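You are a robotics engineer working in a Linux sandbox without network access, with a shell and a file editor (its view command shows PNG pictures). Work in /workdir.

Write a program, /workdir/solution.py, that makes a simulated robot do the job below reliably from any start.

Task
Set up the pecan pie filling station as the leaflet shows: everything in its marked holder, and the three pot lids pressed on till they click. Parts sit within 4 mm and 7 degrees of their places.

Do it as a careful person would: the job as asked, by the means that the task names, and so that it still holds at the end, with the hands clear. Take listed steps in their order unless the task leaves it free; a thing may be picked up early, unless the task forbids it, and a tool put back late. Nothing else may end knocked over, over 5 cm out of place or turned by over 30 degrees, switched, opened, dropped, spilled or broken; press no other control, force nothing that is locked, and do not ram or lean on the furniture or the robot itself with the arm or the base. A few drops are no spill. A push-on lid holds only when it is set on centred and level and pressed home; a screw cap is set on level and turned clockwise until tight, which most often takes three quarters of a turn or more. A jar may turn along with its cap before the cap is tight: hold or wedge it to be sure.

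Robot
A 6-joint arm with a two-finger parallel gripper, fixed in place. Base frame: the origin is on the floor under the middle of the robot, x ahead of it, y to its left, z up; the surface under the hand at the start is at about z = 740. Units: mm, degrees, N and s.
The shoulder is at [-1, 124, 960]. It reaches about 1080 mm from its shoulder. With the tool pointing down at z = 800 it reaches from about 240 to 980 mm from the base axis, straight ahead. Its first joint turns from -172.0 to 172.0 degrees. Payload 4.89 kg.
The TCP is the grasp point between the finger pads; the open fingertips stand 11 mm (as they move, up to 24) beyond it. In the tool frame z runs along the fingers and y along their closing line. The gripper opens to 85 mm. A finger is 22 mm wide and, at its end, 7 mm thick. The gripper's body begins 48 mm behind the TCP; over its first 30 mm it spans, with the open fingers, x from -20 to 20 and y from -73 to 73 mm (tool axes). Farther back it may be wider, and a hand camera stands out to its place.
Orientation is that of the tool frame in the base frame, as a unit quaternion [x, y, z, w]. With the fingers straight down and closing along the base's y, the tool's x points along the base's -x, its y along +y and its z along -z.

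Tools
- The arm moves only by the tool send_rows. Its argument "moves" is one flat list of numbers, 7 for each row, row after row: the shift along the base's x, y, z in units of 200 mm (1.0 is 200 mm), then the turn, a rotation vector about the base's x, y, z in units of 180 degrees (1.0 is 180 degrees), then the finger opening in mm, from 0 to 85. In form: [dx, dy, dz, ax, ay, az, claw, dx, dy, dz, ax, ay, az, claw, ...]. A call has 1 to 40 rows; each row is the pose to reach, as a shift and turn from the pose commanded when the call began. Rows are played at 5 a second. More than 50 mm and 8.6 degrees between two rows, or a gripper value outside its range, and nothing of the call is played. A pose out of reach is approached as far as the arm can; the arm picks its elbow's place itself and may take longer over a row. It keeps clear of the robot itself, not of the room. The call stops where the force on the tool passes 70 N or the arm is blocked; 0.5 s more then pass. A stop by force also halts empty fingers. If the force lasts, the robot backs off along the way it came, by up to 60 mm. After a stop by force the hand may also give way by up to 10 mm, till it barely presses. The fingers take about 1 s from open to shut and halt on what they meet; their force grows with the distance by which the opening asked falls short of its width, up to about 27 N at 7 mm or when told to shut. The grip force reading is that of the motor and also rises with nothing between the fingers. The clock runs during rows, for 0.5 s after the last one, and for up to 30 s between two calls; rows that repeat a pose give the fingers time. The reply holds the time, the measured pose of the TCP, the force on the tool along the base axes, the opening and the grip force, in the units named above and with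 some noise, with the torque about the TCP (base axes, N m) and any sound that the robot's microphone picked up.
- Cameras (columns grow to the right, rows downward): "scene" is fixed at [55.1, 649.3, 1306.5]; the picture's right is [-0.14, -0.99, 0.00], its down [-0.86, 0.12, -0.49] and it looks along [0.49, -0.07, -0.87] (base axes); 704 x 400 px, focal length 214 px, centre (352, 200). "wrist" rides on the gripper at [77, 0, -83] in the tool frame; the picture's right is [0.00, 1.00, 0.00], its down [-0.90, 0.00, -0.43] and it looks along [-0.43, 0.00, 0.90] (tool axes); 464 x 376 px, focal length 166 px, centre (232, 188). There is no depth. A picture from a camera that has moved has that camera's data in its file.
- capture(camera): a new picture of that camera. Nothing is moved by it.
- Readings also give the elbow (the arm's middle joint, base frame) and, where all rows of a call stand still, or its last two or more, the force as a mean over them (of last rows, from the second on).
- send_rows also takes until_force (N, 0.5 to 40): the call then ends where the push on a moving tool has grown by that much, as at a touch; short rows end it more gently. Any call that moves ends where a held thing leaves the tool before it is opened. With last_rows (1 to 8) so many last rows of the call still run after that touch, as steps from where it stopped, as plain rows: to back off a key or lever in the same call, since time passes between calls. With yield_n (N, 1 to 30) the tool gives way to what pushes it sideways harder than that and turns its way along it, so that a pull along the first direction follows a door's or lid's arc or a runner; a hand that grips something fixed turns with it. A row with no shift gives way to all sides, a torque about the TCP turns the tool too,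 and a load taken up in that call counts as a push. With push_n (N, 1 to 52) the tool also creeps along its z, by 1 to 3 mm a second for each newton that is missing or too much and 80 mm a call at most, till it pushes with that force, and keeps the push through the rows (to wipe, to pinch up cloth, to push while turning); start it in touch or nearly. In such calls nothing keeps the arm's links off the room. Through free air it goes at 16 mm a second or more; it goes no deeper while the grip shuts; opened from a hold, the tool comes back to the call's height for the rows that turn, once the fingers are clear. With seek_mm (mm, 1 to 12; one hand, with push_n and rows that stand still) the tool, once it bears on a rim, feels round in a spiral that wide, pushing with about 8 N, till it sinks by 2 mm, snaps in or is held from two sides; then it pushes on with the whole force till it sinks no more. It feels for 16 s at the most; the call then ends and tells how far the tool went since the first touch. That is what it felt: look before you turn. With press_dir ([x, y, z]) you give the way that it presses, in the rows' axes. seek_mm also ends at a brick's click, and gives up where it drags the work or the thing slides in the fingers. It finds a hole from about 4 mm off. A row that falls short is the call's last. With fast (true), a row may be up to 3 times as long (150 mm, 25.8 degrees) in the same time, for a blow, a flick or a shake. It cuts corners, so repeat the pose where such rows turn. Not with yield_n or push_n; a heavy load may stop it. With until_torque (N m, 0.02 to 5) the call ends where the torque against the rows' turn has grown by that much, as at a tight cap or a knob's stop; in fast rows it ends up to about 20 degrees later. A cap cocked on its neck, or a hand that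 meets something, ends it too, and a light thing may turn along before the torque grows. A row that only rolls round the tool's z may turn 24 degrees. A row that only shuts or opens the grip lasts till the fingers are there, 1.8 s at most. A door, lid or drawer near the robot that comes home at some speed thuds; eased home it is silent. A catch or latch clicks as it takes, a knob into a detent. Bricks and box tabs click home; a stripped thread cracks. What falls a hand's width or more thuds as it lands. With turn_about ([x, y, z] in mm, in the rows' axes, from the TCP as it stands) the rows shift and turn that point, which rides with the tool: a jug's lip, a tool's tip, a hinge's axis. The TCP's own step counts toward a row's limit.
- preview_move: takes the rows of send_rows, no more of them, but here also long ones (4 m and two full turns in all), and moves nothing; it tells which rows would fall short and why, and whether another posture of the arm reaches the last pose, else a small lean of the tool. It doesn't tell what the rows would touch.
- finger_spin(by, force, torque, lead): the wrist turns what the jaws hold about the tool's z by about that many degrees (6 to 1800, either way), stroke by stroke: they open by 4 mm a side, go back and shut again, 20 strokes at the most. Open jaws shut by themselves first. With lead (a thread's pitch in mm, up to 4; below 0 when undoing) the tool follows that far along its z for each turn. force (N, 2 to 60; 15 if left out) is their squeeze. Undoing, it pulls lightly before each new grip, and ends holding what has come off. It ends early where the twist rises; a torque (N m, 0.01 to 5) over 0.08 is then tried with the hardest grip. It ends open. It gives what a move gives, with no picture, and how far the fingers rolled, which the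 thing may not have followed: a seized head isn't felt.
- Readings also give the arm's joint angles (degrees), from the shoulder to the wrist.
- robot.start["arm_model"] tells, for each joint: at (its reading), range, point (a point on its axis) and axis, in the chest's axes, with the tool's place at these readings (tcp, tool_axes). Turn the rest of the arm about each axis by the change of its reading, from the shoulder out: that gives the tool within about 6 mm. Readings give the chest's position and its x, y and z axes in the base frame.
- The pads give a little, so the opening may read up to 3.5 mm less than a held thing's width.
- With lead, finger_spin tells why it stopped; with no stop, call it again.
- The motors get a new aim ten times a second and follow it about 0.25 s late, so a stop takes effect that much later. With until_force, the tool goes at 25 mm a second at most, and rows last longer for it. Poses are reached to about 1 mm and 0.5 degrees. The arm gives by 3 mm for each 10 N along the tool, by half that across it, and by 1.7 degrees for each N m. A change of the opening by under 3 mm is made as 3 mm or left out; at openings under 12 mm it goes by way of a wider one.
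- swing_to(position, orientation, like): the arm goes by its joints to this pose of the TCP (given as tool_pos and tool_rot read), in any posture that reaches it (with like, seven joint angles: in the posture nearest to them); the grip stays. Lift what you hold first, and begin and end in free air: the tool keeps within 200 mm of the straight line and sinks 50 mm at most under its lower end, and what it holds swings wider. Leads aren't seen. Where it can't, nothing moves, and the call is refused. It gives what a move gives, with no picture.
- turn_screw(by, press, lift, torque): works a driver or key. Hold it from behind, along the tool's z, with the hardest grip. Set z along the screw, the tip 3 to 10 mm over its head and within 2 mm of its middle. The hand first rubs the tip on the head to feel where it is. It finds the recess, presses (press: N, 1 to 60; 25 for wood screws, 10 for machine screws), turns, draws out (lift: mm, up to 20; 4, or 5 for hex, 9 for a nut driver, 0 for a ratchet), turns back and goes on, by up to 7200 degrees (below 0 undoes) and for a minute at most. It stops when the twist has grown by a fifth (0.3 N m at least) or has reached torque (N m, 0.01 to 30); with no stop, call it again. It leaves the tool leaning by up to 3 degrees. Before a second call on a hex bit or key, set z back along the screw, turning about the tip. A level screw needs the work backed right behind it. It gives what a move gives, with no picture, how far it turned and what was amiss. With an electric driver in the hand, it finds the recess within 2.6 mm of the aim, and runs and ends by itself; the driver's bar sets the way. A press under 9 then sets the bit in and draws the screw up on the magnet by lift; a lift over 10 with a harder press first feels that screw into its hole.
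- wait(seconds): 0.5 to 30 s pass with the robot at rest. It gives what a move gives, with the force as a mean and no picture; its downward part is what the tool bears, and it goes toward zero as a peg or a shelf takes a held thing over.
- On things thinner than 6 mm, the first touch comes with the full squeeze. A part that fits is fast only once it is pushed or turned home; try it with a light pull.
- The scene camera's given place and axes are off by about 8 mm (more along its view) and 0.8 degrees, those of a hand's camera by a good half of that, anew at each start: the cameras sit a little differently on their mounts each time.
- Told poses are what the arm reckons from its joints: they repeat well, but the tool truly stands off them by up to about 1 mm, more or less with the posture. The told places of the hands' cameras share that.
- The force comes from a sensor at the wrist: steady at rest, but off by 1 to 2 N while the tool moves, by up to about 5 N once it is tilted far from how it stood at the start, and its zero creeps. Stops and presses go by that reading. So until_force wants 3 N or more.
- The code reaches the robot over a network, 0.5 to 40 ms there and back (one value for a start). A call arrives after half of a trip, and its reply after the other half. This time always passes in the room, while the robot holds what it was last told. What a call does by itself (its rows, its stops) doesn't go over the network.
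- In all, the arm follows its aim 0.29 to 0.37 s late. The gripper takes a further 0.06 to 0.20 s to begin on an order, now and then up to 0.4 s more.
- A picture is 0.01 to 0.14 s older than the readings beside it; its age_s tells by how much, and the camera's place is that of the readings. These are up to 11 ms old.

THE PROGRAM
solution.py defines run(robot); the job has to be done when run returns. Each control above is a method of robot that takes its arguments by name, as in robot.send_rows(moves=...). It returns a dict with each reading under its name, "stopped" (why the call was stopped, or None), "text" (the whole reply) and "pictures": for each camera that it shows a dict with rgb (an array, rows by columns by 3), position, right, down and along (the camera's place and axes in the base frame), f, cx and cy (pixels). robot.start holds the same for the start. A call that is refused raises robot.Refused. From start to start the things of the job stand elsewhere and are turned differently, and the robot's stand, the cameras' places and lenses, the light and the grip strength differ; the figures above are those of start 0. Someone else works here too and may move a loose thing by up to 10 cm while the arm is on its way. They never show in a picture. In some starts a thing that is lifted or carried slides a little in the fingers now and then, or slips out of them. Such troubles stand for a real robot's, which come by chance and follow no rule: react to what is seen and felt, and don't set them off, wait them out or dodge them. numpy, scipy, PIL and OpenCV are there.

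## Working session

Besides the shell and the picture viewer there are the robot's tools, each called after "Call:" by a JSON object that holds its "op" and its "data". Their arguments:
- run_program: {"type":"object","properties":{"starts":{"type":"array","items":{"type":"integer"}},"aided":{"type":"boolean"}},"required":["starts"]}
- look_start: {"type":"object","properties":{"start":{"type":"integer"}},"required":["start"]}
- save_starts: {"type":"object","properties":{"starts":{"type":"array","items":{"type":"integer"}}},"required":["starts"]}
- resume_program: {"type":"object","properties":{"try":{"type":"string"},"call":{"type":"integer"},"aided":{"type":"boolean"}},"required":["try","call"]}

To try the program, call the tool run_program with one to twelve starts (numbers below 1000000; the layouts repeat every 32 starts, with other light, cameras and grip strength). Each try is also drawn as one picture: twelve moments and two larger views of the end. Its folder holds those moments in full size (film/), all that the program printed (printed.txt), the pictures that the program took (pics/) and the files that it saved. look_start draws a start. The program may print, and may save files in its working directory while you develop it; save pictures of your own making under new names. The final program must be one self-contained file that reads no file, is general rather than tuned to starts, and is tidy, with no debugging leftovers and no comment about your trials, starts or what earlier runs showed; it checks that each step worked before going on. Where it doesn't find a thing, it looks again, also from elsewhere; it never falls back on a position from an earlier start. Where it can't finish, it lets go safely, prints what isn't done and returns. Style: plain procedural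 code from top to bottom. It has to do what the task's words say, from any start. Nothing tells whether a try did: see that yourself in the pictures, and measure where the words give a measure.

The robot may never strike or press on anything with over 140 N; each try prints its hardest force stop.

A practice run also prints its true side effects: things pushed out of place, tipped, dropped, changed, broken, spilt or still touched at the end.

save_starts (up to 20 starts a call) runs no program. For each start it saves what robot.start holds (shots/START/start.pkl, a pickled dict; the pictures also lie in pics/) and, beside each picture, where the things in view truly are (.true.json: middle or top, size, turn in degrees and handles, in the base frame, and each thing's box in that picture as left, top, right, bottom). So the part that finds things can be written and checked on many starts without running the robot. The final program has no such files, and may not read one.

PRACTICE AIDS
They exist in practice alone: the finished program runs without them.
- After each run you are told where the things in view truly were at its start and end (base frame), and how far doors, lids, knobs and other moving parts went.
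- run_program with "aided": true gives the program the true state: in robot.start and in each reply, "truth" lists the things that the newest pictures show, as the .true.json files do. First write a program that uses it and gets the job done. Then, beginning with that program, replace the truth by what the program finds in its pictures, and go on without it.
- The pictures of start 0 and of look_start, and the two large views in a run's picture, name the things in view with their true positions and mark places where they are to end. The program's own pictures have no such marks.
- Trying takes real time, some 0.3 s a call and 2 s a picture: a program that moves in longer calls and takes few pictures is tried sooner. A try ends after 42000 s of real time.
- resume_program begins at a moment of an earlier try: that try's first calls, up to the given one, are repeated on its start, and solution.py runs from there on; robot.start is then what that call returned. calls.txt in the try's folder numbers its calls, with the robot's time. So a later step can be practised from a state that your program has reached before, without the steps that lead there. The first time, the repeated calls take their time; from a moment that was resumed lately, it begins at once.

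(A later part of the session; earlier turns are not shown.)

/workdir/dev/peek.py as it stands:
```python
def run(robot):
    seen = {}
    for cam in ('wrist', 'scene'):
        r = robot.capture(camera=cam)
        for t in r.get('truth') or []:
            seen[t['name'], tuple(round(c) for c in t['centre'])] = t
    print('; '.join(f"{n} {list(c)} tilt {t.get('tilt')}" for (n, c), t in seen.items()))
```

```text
egg 3: 2.7 mm aside, -0.6 mm high, 4.3 degrees
egg 2: 2.8 mm aside, -0.3 mm high, 4.4 degrees
egg 1: 2.6 mm aside, -0.6 mm high, 4.1 degrees
done

start 5017: the program ran to its end; ended at 1038 s after 708 calls; force stops 0; side effects: none; picture: runs/043_start5017/film.png
truly, at the start (base frame, mm): filling station tray middle [449.0, 378.0, 763.0], turned -45.0 degrees; small mixing bowl middle [271.0, 685.0, 778.0], turned -64.0 degrees; brown egg middle [141.0, 369.0, 759.0], turned -60.0 degrees; brown egg middle [133.0, 650.0, 760.0], turned 99.0 degrees; brown egg middle [204.0, 570.0, 760.0], turned 148.0 degrees; sugar pot middle [739.0, 2.0, 782.0], turned -118.0 degrees; pecan pot middle [755.0, 177.0, 782.0], turned 119.0 degrees; chocolate chip pot middle [713.0, 93.0, 782.0], turned -44.0 degrees; corn syrup bottle middle [720.0, -123.0, 807.0], turned -106.0 degrees; bourbon bottle middle [830.0, 266.0, 796.0], turned 81.0 degrees; short whisk middle [363.0, 221.0, 759.0], turned -50.0 degrees; pot lid middle [735.0, 288.0, 747.0], turned -174.0 degrees; pot lid middle [609.0, 21.0, 747.0], turned 133.0 degrees; pot lid middle [660.0, -68.0, 747.0], turned 136.0 degrees
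truly, at the end (base frame, mm): filling station tray middle [449.0, 378.0, 763.0], turned -45.0 degrees; small mixing bowl middle [389.0, 474.0, 789.0], turned -62.0 degrees; brown egg middle [408.0, 309.0, 779.0], turned 112.0 degrees; brown egg middle [513.0, 202.0, 779.0], turned -91.0 degrees; brown egg middle [458.0, 253.0, 779.0], turned 34.0 degrees; sugar pot middle [458.0, 363.0, 793.0], turned 137.0 degrees; pecan pot middle [514.0, 308.0, 793.0], turned 134.0 degrees; chocolate chip pot middle [568.0, 253.0, 793.0], turned -14.0 degrees; corn syrup bottle middle [539.0, 399.0, 818.0], turned -102.0 degrees; bourbon bottle middle [604.0, 335.0, 807.0], turned 81.0 degrees; short whisk middle [262.0, 442.0, 865.0], turned 15.0 degrees; pot lid middle [568.0, 253.0, 834.0], turned -175.0 degrees; pot lid middle [458.0, 363.0, 834.0], turned -153.0 degrees; pot lid middle [514.0, 308.0, 834.0], turned 145.0 degrees
bowl: 2.3 mm aside, -0.1 mm high, 0.2 degrees
egg 3: 2.6 mm aside, -0.7 mm high, 6.4 degrees
egg 3: 2.5 mm aside, -0.8 mm high, 6.8 degrees
egg 3: 2.3 mm aside, -0.6 mm high, 3.7 degrees
egg 3: 2.3 mm aside, -0.6 mm high, 3.7 degrees
egg 2: 3.0 mm aside, -0.8 mm high, 9.1 degrees
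egg 2: 2.5 mm aside, -0.6 mm high, 3.5 degrees
egg 2: 2.8 mm aside, -0.6 mm high, 5.0 degrees
egg 2: 2.7 mm aside, -0.5 mm high, 3.9 degrees
egg 1: 2.6 mm aside, -0.9 mm high, 6.7 degrees
egg 1: 3.1 mm aside, -0.9 mm high, 8.7 degrees
egg 1: 2.2 mm aside, -0.6 mm high, 3.8 degrees
egg 3: 2.7 mm aside, -0.7 mm high, 4.7 degrees
egg 2: 2.7 mm aside, -0.5 mm high, 4.2 degrees
egg 1: 2.2 mm aside, -0.6 mm high, 3.7 degrees
syrup: 0.4 mm aside, 0.1 mm high, 0.1 degrees
bourbon: 0.6 mm aside, -0.3 mm high, 0.3 degrees
sugar: 0.7 mm aside, -0.5 mm high, 0.6 degrees
pecans: 0.7 mm aside, -0.4 mm high, 0.1 degrees
chocolate: 0.4 mm aside, -0.5 mm high, 0.2 degrees
pecans lid: it slipped out of the fingers
whisk: 0.5 mm aside, 0.1 mm high, 0.2 degrees
egg 3: 2.8 mm aside, -0.5 mm high, 5.4 degrees
egg 2: 2.7 mm aside, -0.4 mm high, 4.3 degrees
egg 1: 2.3 mm aside, -0.4 mm high, 4.5 degrees
done

start 5018: the program ran to its end; ended at 1067 s after 734 calls; force stops 0; side effects: none; picture: runs/043_start5018/film.png
truly, at the start (base frame, mm): filling station tray middle [506.0, 385.0, 763.0], turned -45.0 degrees; small mixing bowl middle [319.0, 689.0, 778.0], turned -117.0 degrees; brown egg middle [280.0, 406.0, 759.0], turned 130.0 degrees; brown egg middle [138.0, 490.0, 759.0], turned 55.0 degrees; brown egg middle [29.0, 571.0, 760.0], turned -58.0 degrees; sugar pot middle [828.0, -71.0, 782.0], turned -140.0 degrees; pecan pot middle [751.0, 202.0, 782.0], turned -26.0 degrees; chocolate chip pot middle [759.0, 2.0, 782.0], turned -57.0 degrees; corn syrup bottle middle [978.0, 219.0, 807.0], turned 159.0 degrees; bourbon bottle middle [720.0, 403.0, 796.0], turned 7.0 degrees; short whisk middle [370.0, 262.0, 759.0], turned -43.0 degrees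; pot lid middle [632.0, 91.0, 747.0], turned 12.0 degrees; pot lid middle [507.0, 128.0, 747.0], turned 72.0 degrees; pot lid middle [757.0, -135.0, 747.0], turned -153.0 degrees
truly, at the end (base frame, mm): filling station tray middle [506.0, 385.0, 763.0], turned -45.0 degrees; small mixing bowl middle [444.0, 480.0, 789.0], turned -116.0 degrees; brown egg middle [464.0, 314.0, 779.0], turned 111.0 degrees; brown egg middle [515.0, 263.0, 779.0], turned -81.0 degrees; brown egg middle [570.0, 204.0, 779.0], turned -29.0 degrees; sugar pot middle [514.0, 369.0, 793.0], turned 115.0 degrees; pecan pot middle [570.0, 314.0, 793.0], turned -26.0 degrees; chocolate chip pot middle [623.0, 260.0, 793.0], turned -27.0 degrees; corn syrup bottle middle [597.0, 404.0, 818.0], turned 160.0 degrees; bourbon bottle middle [660.0, 341.0, 807.0], turned 7.0 degrees; short whisk middle [318.0, 449.0, 865.0], turned 15.0 degrees; pot lid middle [514.0, 369.0, 834.0], turned -93.0 degrees; pot lid middle [623.0, 260.0, 834.0], turned 72.0 degrees; pot lid middle [570.0, 314.0, 834.0], turned -168.0 degrees
bowl: 1.3 mm aside, -0.8 mm high, 0.2 degrees
egg 3: 2.7 mm aside, -0.8 mm high, 6.6 degrees
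egg 3: 2.6 mm aside, -0.6 mm high, 3.9 degrees
egg 3: 2.6 mm aside, -0.6 mm high, 4.1 degrees
egg 3: 2.6 mm aside, -0.6 mm high, 3.3 degrees
egg 3: 2.9 mm aside, -0.6 mm high, 5.8 degrees
egg 3: 2.7 mm aside, -0.6 mm high, 4.4 degrees
egg 3: 2.4 mm aside, -0.8 mm high, 7.4 degrees
egg 3: 2.3 mm aside, -0.6 mm high, 3.7 degrees
egg 2: 2.7 mm aside, -0.7 mm high, 6.9 degrees
egg 2: 2.6 mm aside, -0.5 mm high, 4.7 degrees
egg 1: 2.9 mm aside, -0.8 mm high, 6.6 degrees
egg 1: 2.8 mm aside, -0.7 mm high, 3.8 degrees
egg 3: 2.3 mm aside, -0.6 mm high, 3.6 degrees
egg 2: 2.6 mm aside, -0.6 mm high, 4.4 degrees
egg 1: 2.8 mm aside, -0.6 mm high, 3.8 degrees
syrup: 0.6 mm aside, 0.1 mm high, 0.0 degrees
bourbon: 0.4 mm aside, -0.3 mm high, 0.2 degrees
sugar: 0.4 mm aside, -0.5 mm high, 0.3 degrees
pecans: 0.2 mm aside, -0.3 mm high, 0.2 degrees
chocolate: 1.0 mm aside, -0.2 mm high, 0.3 degrees
whisk: 0.6 mm aside, 0.1 mm high, 0.4 degrees
egg 3: 2.2 mm aside, -0.4 mm high, 3.6 degrees
egg 2: 2.7 mm aside, -0.4 mm high, 4.8 degrees
egg 1: 2.7 mm aside, -0.2 mm high, 4.3 degrees
done

start 5019: the program ran to its end; ended at 1105 s after 751 calls; force stops 0; side effects: none; picture: runs/043_start5019/film.png
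truly, at the start (base frame, mm): filling station tray middle [432.0, 375.0, 763.0], turned -48.0 degrees; small mixing bowl middle [293.0, 790.0, 778.0], turned -145.0 degrees; brown egg middle [292.0, 610.0, 759.0], turned 84.0 degrees; brown egg middle [83.0, 511.0, 772.0], turned 134.0 degrees; sugar pot middle [754.0, -4.0, 782.0], turned -63.0 degrees; pecan pot middle [633.0, 152.0, 782.0], turned 145.0 degrees; chocolate chip pot middle [833.0, 72.0, 782.0], turned 63.0 degrees; corn syrup bottle middle [788.0, 166.0, 807.0], turned 179.0 degrees; bourbon bottle middle [517.0, 89.0, 796.0], turned 171.0 degrees; short whisk middle [311.0, 237.0, 759.0], turned -46.0 degrees; pot lid middle [733.0, 250.0, 747.0], turned -81.0 degrees; pot lid middle [675.0, 66.0, 747.0], turned -146.0 degrees; pot lid middle [678.0, -86.0, 747.0], turned -123.0 degrees
truly, at the end (base frame, mm): filling station tray middle [432.0, 375.0, 763.0], turned -48.0 degrees; small mixing bowl middle [376.0, 470.0, 789.0], turned -144.0 degrees; brown egg middle [435.0, 253.0, 779.0], turned -10.0 degrees; brown egg middle [384.0, 310.0, 779.0], turned 145.0 degrees; brown egg middle [490.0, 192.0, 779.0], turned -14.0 degrees; sugar pot middle [441.0, 358.0, 793.0], turned 12.0 degrees; pecan pot middle [492.0, 301.0, 793.0], turned 145.0 degrees; chocolate chip pot middle [544.0, 244.0, 793.0], turned 78.0 degrees; corn syrup bottle middle [524.0, 390.0, 818.0], turned 179.0 degrees; bourbon bottle middle [585.0, 324.0, 807.0], turned 171.0 degrees; short whisk middle [248.0, 447.0, 865.0], turned 15.0 degrees; pot lid middle [544.0, 244.0, 834.0], turned -81.0 degrees; pot lid middle [441.0, 358.0, 834.0], turned -71.0 degrees; pot lid middle [492.0, 301.0, 834.0], turned -123.0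 degrees
bowl: 2.3 mm aside, -0.2 mm high, 0.4 degrees
egg 3: 3.8 mm aside, -1.1 mm high, 16.0 degrees
egg 3: 2.6 mm aside, -0.8 mm high, 4.2 degrees
egg 2: 3.0 mm aside, -1.2 mm high, 12.2 degrees
egg 2: 2.8 mm aside, -0.7 mm high, 5.6 degrees
egg 2: 2.7 mm aside, -0.6 mm high, 4.3 degrees
egg 2: 2.6 mm aside, -0.6 mm high, 3.8 degrees
egg 1: 3.1 mm aside, -1.0 mm high, 7.5 degrees
egg 1: 3.0 mm aside, -1.0 mm high, 10.3 degrees
egg 1: 2.5 mm aside, -0.8 mm high, 5.6 degrees
egg 1: 2.5 mm aside, -0.8 mm high, 4.9 degrees
egg 1: 2.6 mm aside, -0.8 mm high, 6.1 degrees
egg 1: 2.5 mm aside, -0.7 mm high, 3.9 degrees
egg 1: 2.4 mm aside, -0.7 mm high, 3.7 degrees
egg 3: 2.6 mm aside, -0.9 mm high, 4.5 degrees
egg 2: 2.8 mm aside, -0.6 mm high, 4.0 degrees
egg 1: 2.4 mm aside, -0.7 mm high, 3.6 degrees
syrup: 0.5 mm aside, -0.0 mm high, 0.1 degrees
bourbon: 0.4 mm aside, -0.4 mm high, 0.3 degrees
sugar: 0.5 mm aside, -0.5 mm high, 1.0 degrees
pecans: 0.5 mm aside, -0.5 mm high, 0.4 degrees
chocolate: 0.4 mm aside, -0.5 mm high, 0.3 degrees
whisk: 0.7 mm aside, -0.0 mm high, 0.5 degrees
egg 3: 2.5 mm aside, -0.4 mm high, 4.1 degrees
egg 2: 2.8 mm aside, -0.2 mm high, 4.7 degrees
egg 1: 2.4 mm aside, -0.4 mm high, 4.2 degrees
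done

start 5020: the program ran to its end; ended at 1021 s after 710 calls; force stops 0; side effects: none; picture: runs/043_start5020/film.png
truly, at the start (base frame, mm): filling station tray middle [655.0, 107.0, 763.0], turned -98.0 degrees; small mixing bowl middle [757.0, 442.0, 778.0], turned 89.0 degrees; brown egg middle [580.0, 445.0, 760.0], turned 168.0 degrees; brown egg middle [432.0, 539.0, 759.0], turned 158.0 degrees; brown egg middle [449.0, 294.0, 760.0], turned 138.0 degrees; sugar pot middle [502.0, -348.0, 782.0], turned 90.0 degrees; pecan pot middle [614.0, -440.0, 782.0], turned -146.0 degrees; chocolate chip pot middle [482.0, -452.0, 782.0], turned -48.0 degrees; corn syrup bottle middle [724.0, -263.0, 807.0], turned 169.0 degrees; bourbon bottle middle [792.0, -157.0, 796.0], turned -147.0 degrees; short whisk middle [443.0, 30.0, 759.0], turned -85.0 degrees; pot lid middle [503.0, -245.0, 747.0], turned -115.0 degrees; pot lid middle [609.0, -175.0, 747.0], turned -104.0 degrees; pot lid middle [612.0, -329.0, 747.0], turned -78.0 degrees
truly, at the end (base frame, mm): filling station tray middle [655.0, 107.0, 763.0], turned -98.0 degrees; small mixing bowl middle [693.0, 213.0, 789.0], turned 88.0 degrees; brown egg middle [551.0, -55.0, 779.0], turned 84.0 degrees; brown egg middle [572.0, 98.0, 779.0], turned 75.0 degrees; brown egg middle [564.0, 26.0, 779.0], turned 135.0 degrees; sugar pot middle [647.0, 90.0, 793.0], turned 150.0 degrees; pecan pot middle [636.0, 14.0, 793.0], turned -143.0 degrees; chocolate chip pot middle [625.0, -63.0, 793.0], turned -48.0 degrees; corn syrup bottle middle [724.0, 47.0, 818.0], turned 169.0 degrees; bourbon bottle middle [712.0, -42.0, 807.0], turned -147.0 degrees; short whisk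 middle [592.0, 296.0, 865.0], turned -29.0 degrees; pot lid middle [647.0, 90.0, 834.0], turned -55.0 degrees; pot lid middle [625.0, -63.0, 834.0], turned -104.0 degrees; pot lid middle [636.0, 14.0, 834.0], turned -78.0 degrees
bowl: 0.9 mm aside, -1.1 mm high, 0.6 degrees
egg 3: 2.8 mm aside, -0.7 mm high, 7.4 degrees
egg 3: 2.7 mm aside, -0.7 mm high, 5.0 degrees
egg 3: 2.5 mm aside, -0.6 mm high, 4.6 degrees
egg 3: 2.5 mm aside, -0.7 mm high, 3.9 degrees
egg 2: 2.5 mm aside, -1.0 mm high, 8.6 degrees
egg 2: 2.5 mm aside, -0.7 mm high, 4.3 degrees
egg 2: 2.9 mm aside, -1.1 mm high, 10.2 degrees
egg 2: 2.5 mm aside, -1.0 mm high, 7.2 degrees
egg 2: 2.3 mm aside, -0.8 mm high, 4.1 degrees
egg 1: 2.9 mm aside, -1.0 mm high, 8.9 degrees
egg 1: 2.3 mm aside, -0.9 mm high, 6.7 degrees
egg 1: 3.1 mm aside, -0.8 mm high, 8.7 degrees
egg 1: 2.6 mm aside, -0.5 mm high, 3.9 degrees
egg 3: 2.6 mm aside, -0.6 mm high, 4.0 degrees
egg 2: 2.3 mm aside, -0.8 mm high, 4.1 degrees
egg 1: 2.7 mm aside, -0.6 mm high, 3.9 degrees
syrup: 1.0 mm aside, -0.6 mm high, 0.4 degrees
bourbon: 0.5 mm aside, -0.6 mm high, 0.4 degrees
sugar: 0.4 mm aside, -0.7 mm high, 0.9 degrees
pecans: 0.1 mm aside, -0.6 mm high, 0.9 degrees
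chocolate: 0.5 mm aside, -0.7 mm high, 0.7 degrees
whisk: 0.4 mm aside, -1.0 mm high, 0.9 degrees
egg 3: 2.7 mm aside, -0.3 mm high, 4.2 degrees
egg 2: 2.4 mm aside, -0.3 mm high, 4.0 degrees
egg 1: 2.8 mm aside, -0.4 mm high, 4.9 degrees
done

start 5021: the program ran to its end; ended at 1101 s after 783 calls; force stops 0; side effects: none; picture: runs/043_start5021/film.png
truly, at the start (base frame, mm): filling station tray middle [343.0, 484.0, 763.0], turned -45.0 degrees; small mixing bowl middle [190.0, 825.0, 778.0], turned -132.0 degrees; brown egg middle [-37.0, 803.0, 759.0], turned 114.0 degrees; brown egg middle [45.0, 472.0, 759.0], turned -62.0 degrees; brown egg middle [-93.0, 616.0, 760.0], turned 12.0 degrees; sugar pot middle [684.0, 9.0, 782.0], turned 122.0 degrees; pecan pot middle [499.0, 258.0, 782.0], turned 58.0 degrees; chocolate chip pot middle [723.0, 222.0, 782.0], turned 156.0 degrees; corn syrup bottle middle [660.0, 327.0, 807.0], turned 130.0 degrees; bourbon bottle middle [512.0, 132.0, 796.0], turned -65.0 degrees; short whisk middle [280.0, 318.0, 759.0], turned -45.0 degrees; pot lid middle [606.0, 174.0, 747.0], turned 10.0 degrees; pot lid middle [430.0, 173.0, 747.0], turned 129.0 degrees; pot lid middle [574.0, 65.0, 747.0], turned 1.0 degrees
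truly, at the end (base frame, mm): filling station tray middle [343.0, 484.0, 763.0], turned -45.0 degrees; small mixing bowl middle [280.0, 580.0, 789.0], turned -134.0 degrees; brown egg middle [406.0, 305.0, 779.0], turned -7.0 degrees; brown egg middle [353.0, 358.0, 779.0], turned 86.0 degrees; brown egg middle [297.0, 413.0, 779.0], turned 63.0 degrees; sugar pot middle [352.0, 468.0, 793.0], turned -178.0 degrees; pecan pot middle [407.0, 413.0, 793.0], turned 58.0 degrees; chocolate chip pot middle [462.0, 359.0, 793.0], turned 171.0 degrees; corn syrup bottle middle [433.0, 504.0, 818.0], turned 130.0 degrees; bourbon bottle middle [497.0, 440.0, 807.0], turned -65.0 degrees; short whisk middle [155.0, 548.0, 865.0], turned 31.0 degrees; pot lid middle [407.0, 413.0, 834.0], turned 11.0 degrees; pot lid middle [352.0, 468.0, 834.0], turned -171.0 degrees; pot lid middle [462.0, 359.0, 834.0], turned 2.0 degrees
bowl: 2.1 mm aside, -0.3 mm high, 0.2 degrees
egg 3: 3.0 mm aside, -0.7 mm high, 7.1 degrees
egg 3: 3.0 mm aside, -0.7 mm high, 6.4 degrees
egg 3: 2.6 mm aside, -0.7 mm high, 5.5 degrees
egg 3: 2.4 mm aside, -0.4 mm high, 3.4 degrees
egg 2: 2.9 mm aside, -0.7 mm high, 9.2 degrees
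egg 2: 2.2 mm aside, -0.5 mm high, 4.4 degrees
egg 1: 2.5 mm aside, -0.8 mm high, 6.6 degrees
egg 1: 2.9 mm aside, -0.7 mm high, 8.2 degrees
egg 1: 2.3 mm aside, -0.6 mm high, 4.5 degrees
egg 1: 3.2 mm aside, -0.9 mm high, 9.8 degrees
egg 1: 2.5 mm aside, -0.5 mm high, 3.1 degrees
egg 3: 2.4 mm aside, -0.4 mm high, 3.7 degrees
egg 2: 3.3 mm aside, -0.8 mm high, 8.4 degrees
egg 1: 2.5 mm aside, -0.5 mm high, 3.4 degrees
egg 2: 2.8 mm aside, -0.4 mm high, 5.2 degrees
egg 2: 2.9 mm aside, -0.4 mm high, 5.6 degrees
egg 2: 2.7 mm aside, -0.4 mm high, 3.6 degrees
egg 3: 2.5 mm aside, -0.3 mm high, 3.7 degrees
egg 2: 2.8 mm aside, -0.6 mm high, 3.7 degrees
egg 1: 2.6 mm aside, -0.4 mm high, 3.5 degrees
syrup: 0.5 mm aside, -0.3 mm high, 0.2 degrees
bourbon: 0.4 mm aside, -0.6 mm high, 0.3 degrees
sugar: 0.2 mm aside, -0.5 mm high, 0.6 degrees
pecans: 0.4 mm aside, -0.3 mm high, 0.4 degrees
chocolate: 0.8 mm aside, -0.7 mm high, 0.1 degrees
whisk: 0.3 mm aside, -0.0 mm high, 0.8 degrees
egg 3: 2.5 mm aside, -0.5 mm high, 3.7 degrees
egg 2: 2.8 mm aside, -0.4 mm high, 4.3 degrees
egg 1: 2.5 mm aside, -0.5 mm high, 3.7 degrees
done
```

```bash
cd /workdir; tail -1 runs/043_start5015/calls.txt; cp dev/peek.py solution.py
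```

```text
960 1338.9 s send_rows
```

Call:
{"op": "resume_program", "data": {"try": "043_start5015", "call": 960, "aided": true}}

```text
start 5015: the program ran to its end; ended at 1339 s after 2 calls; force stops 0; side effects: none; picture: runs/044_start5015/film.png
truly, at the start (base frame, mm): filling station tray middle [404.0, 489.0, 763.0], turned -42.0 degrees; small mixing bowl middle [201.0, 781.0, 778.0], turned -44.0 degrees; brown egg middle [15.0, 620.0, 759.0], turned -161.0 degrees; brown egg middle [63.0, 537.0, 759.0], turned -105.0 degrees; brown egg middle [-67.0, 741.0, 760.0], turned 131.0 degrees; sugar pot middle [514.0, 213.0, 782.0], turned -53.0 degrees; pecan pot middle [812.0, 431.0, 782.0], turned 107.0 degrees; chocolate chip pot middle [761.0, 138.0, 782.0], turned 19.0 degrees; corn syrup bottle middle [773.0, 257.0, 807.0], turned -143.0 degrees; bourbon bottle middle [558.0, 147.0, 796.0], turned -112.0 degrees; short whisk middle [225.0, 404.0, 759.0], turned -48.0 degrees; pot lid middle [657.0, 331.0, 747.0], turned -135.0 degrees; pot lid middle [726.0, 5.0, 747.0], turned -95.0 degrees; pot lid middle [854.0, 197.0, 747.0], turned -163.0 degrees; egg flat middle [67.0, 633.0, 749.0], turned -45.0 degrees
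truly, at the end (base frame, mm): filling station tray middle [404.0, 489.0, 763.0], turned -42.0 degrees; small mixing bowl middle [337.0, 578.0, 789.0], turned -43.0 degrees; brown egg middle [367.0, 418.0, 779.0], turned 161.0 degrees; brown egg middle [419.0, 365.0, 779.0], turned -19.0 degrees; brown egg middle [479.0, 312.0, 779.0], turned 88.0 degrees; sugar pot middle [413.0, 473.0, 793.0], turned -158.0 degrees; pecan pot middle [472.0, 422.0, 793.0], turned 107.0 degrees; chocolate chip pot middle [530.0, 371.0, 793.0], turned 34.0 degrees; corn syrup bottle middle [492.0, 513.0, 818.0], turned -143.0 degrees; bourbon bottle middle [561.0, 455.0, 807.0], turned -112.0 degrees; short whisk middle [213.0, 541.0, 865.0], turned 30.0 degrees; pot lid middle [413.0, 473.0, 834.0], turned -63.0 degrees; pot lid middle [530.0, 371.0, 834.0], turned -95.0 degrees; pot lid middle [472.0, 422.0, 834.0], turned -163.0 degrees
filling station tray [404, 489, 763] tilt 0; small mixing bowl [337, 578, 789] tilt 0; brown egg [367, 418, 779] tilt 6; brown egg [419, 365, 779] tilt 3; brown egg [479, 312, 779] tilt 5; sugar pot [413, 473, 793] tilt 0; pecan pot [472, 422, 793] tilt 0; chocolate chip pot [530, 371, 793] tilt 0; corn syrup bottle [492, 513, 818] tilt 0; bourbon bottle [561, 455, 807] tilt 0; short whisk [213, 541, 865] tilt 0; pot lid [413, 473, 834] tilt 0; pot lid [530, 371, 834] tilt 0; pot lid [472, 422, 834] tilt 0
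```

```bash
cd /workdir; cp dev/clean3.py solution.py; md5sum solution.py runs/043_start5021/solution.py
```

```text
e648c6796269846ac1c5cf65c936cb42  solution.py
e648c6796269846ac1c5cf65c936cb42  runs/043_start5021/solution.py
```

View /workdir/runs/043_start5011/film.png

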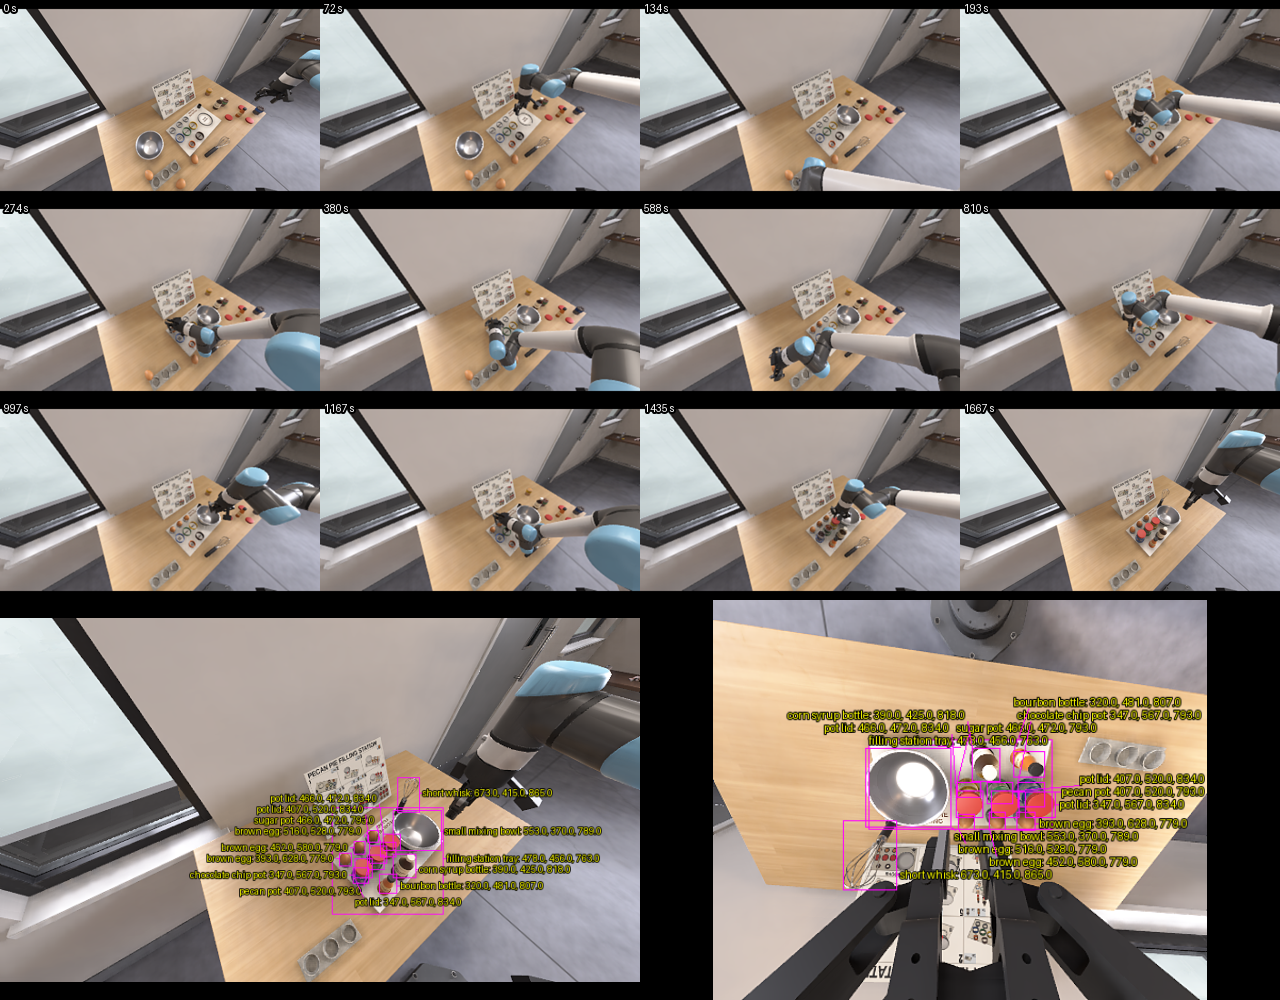

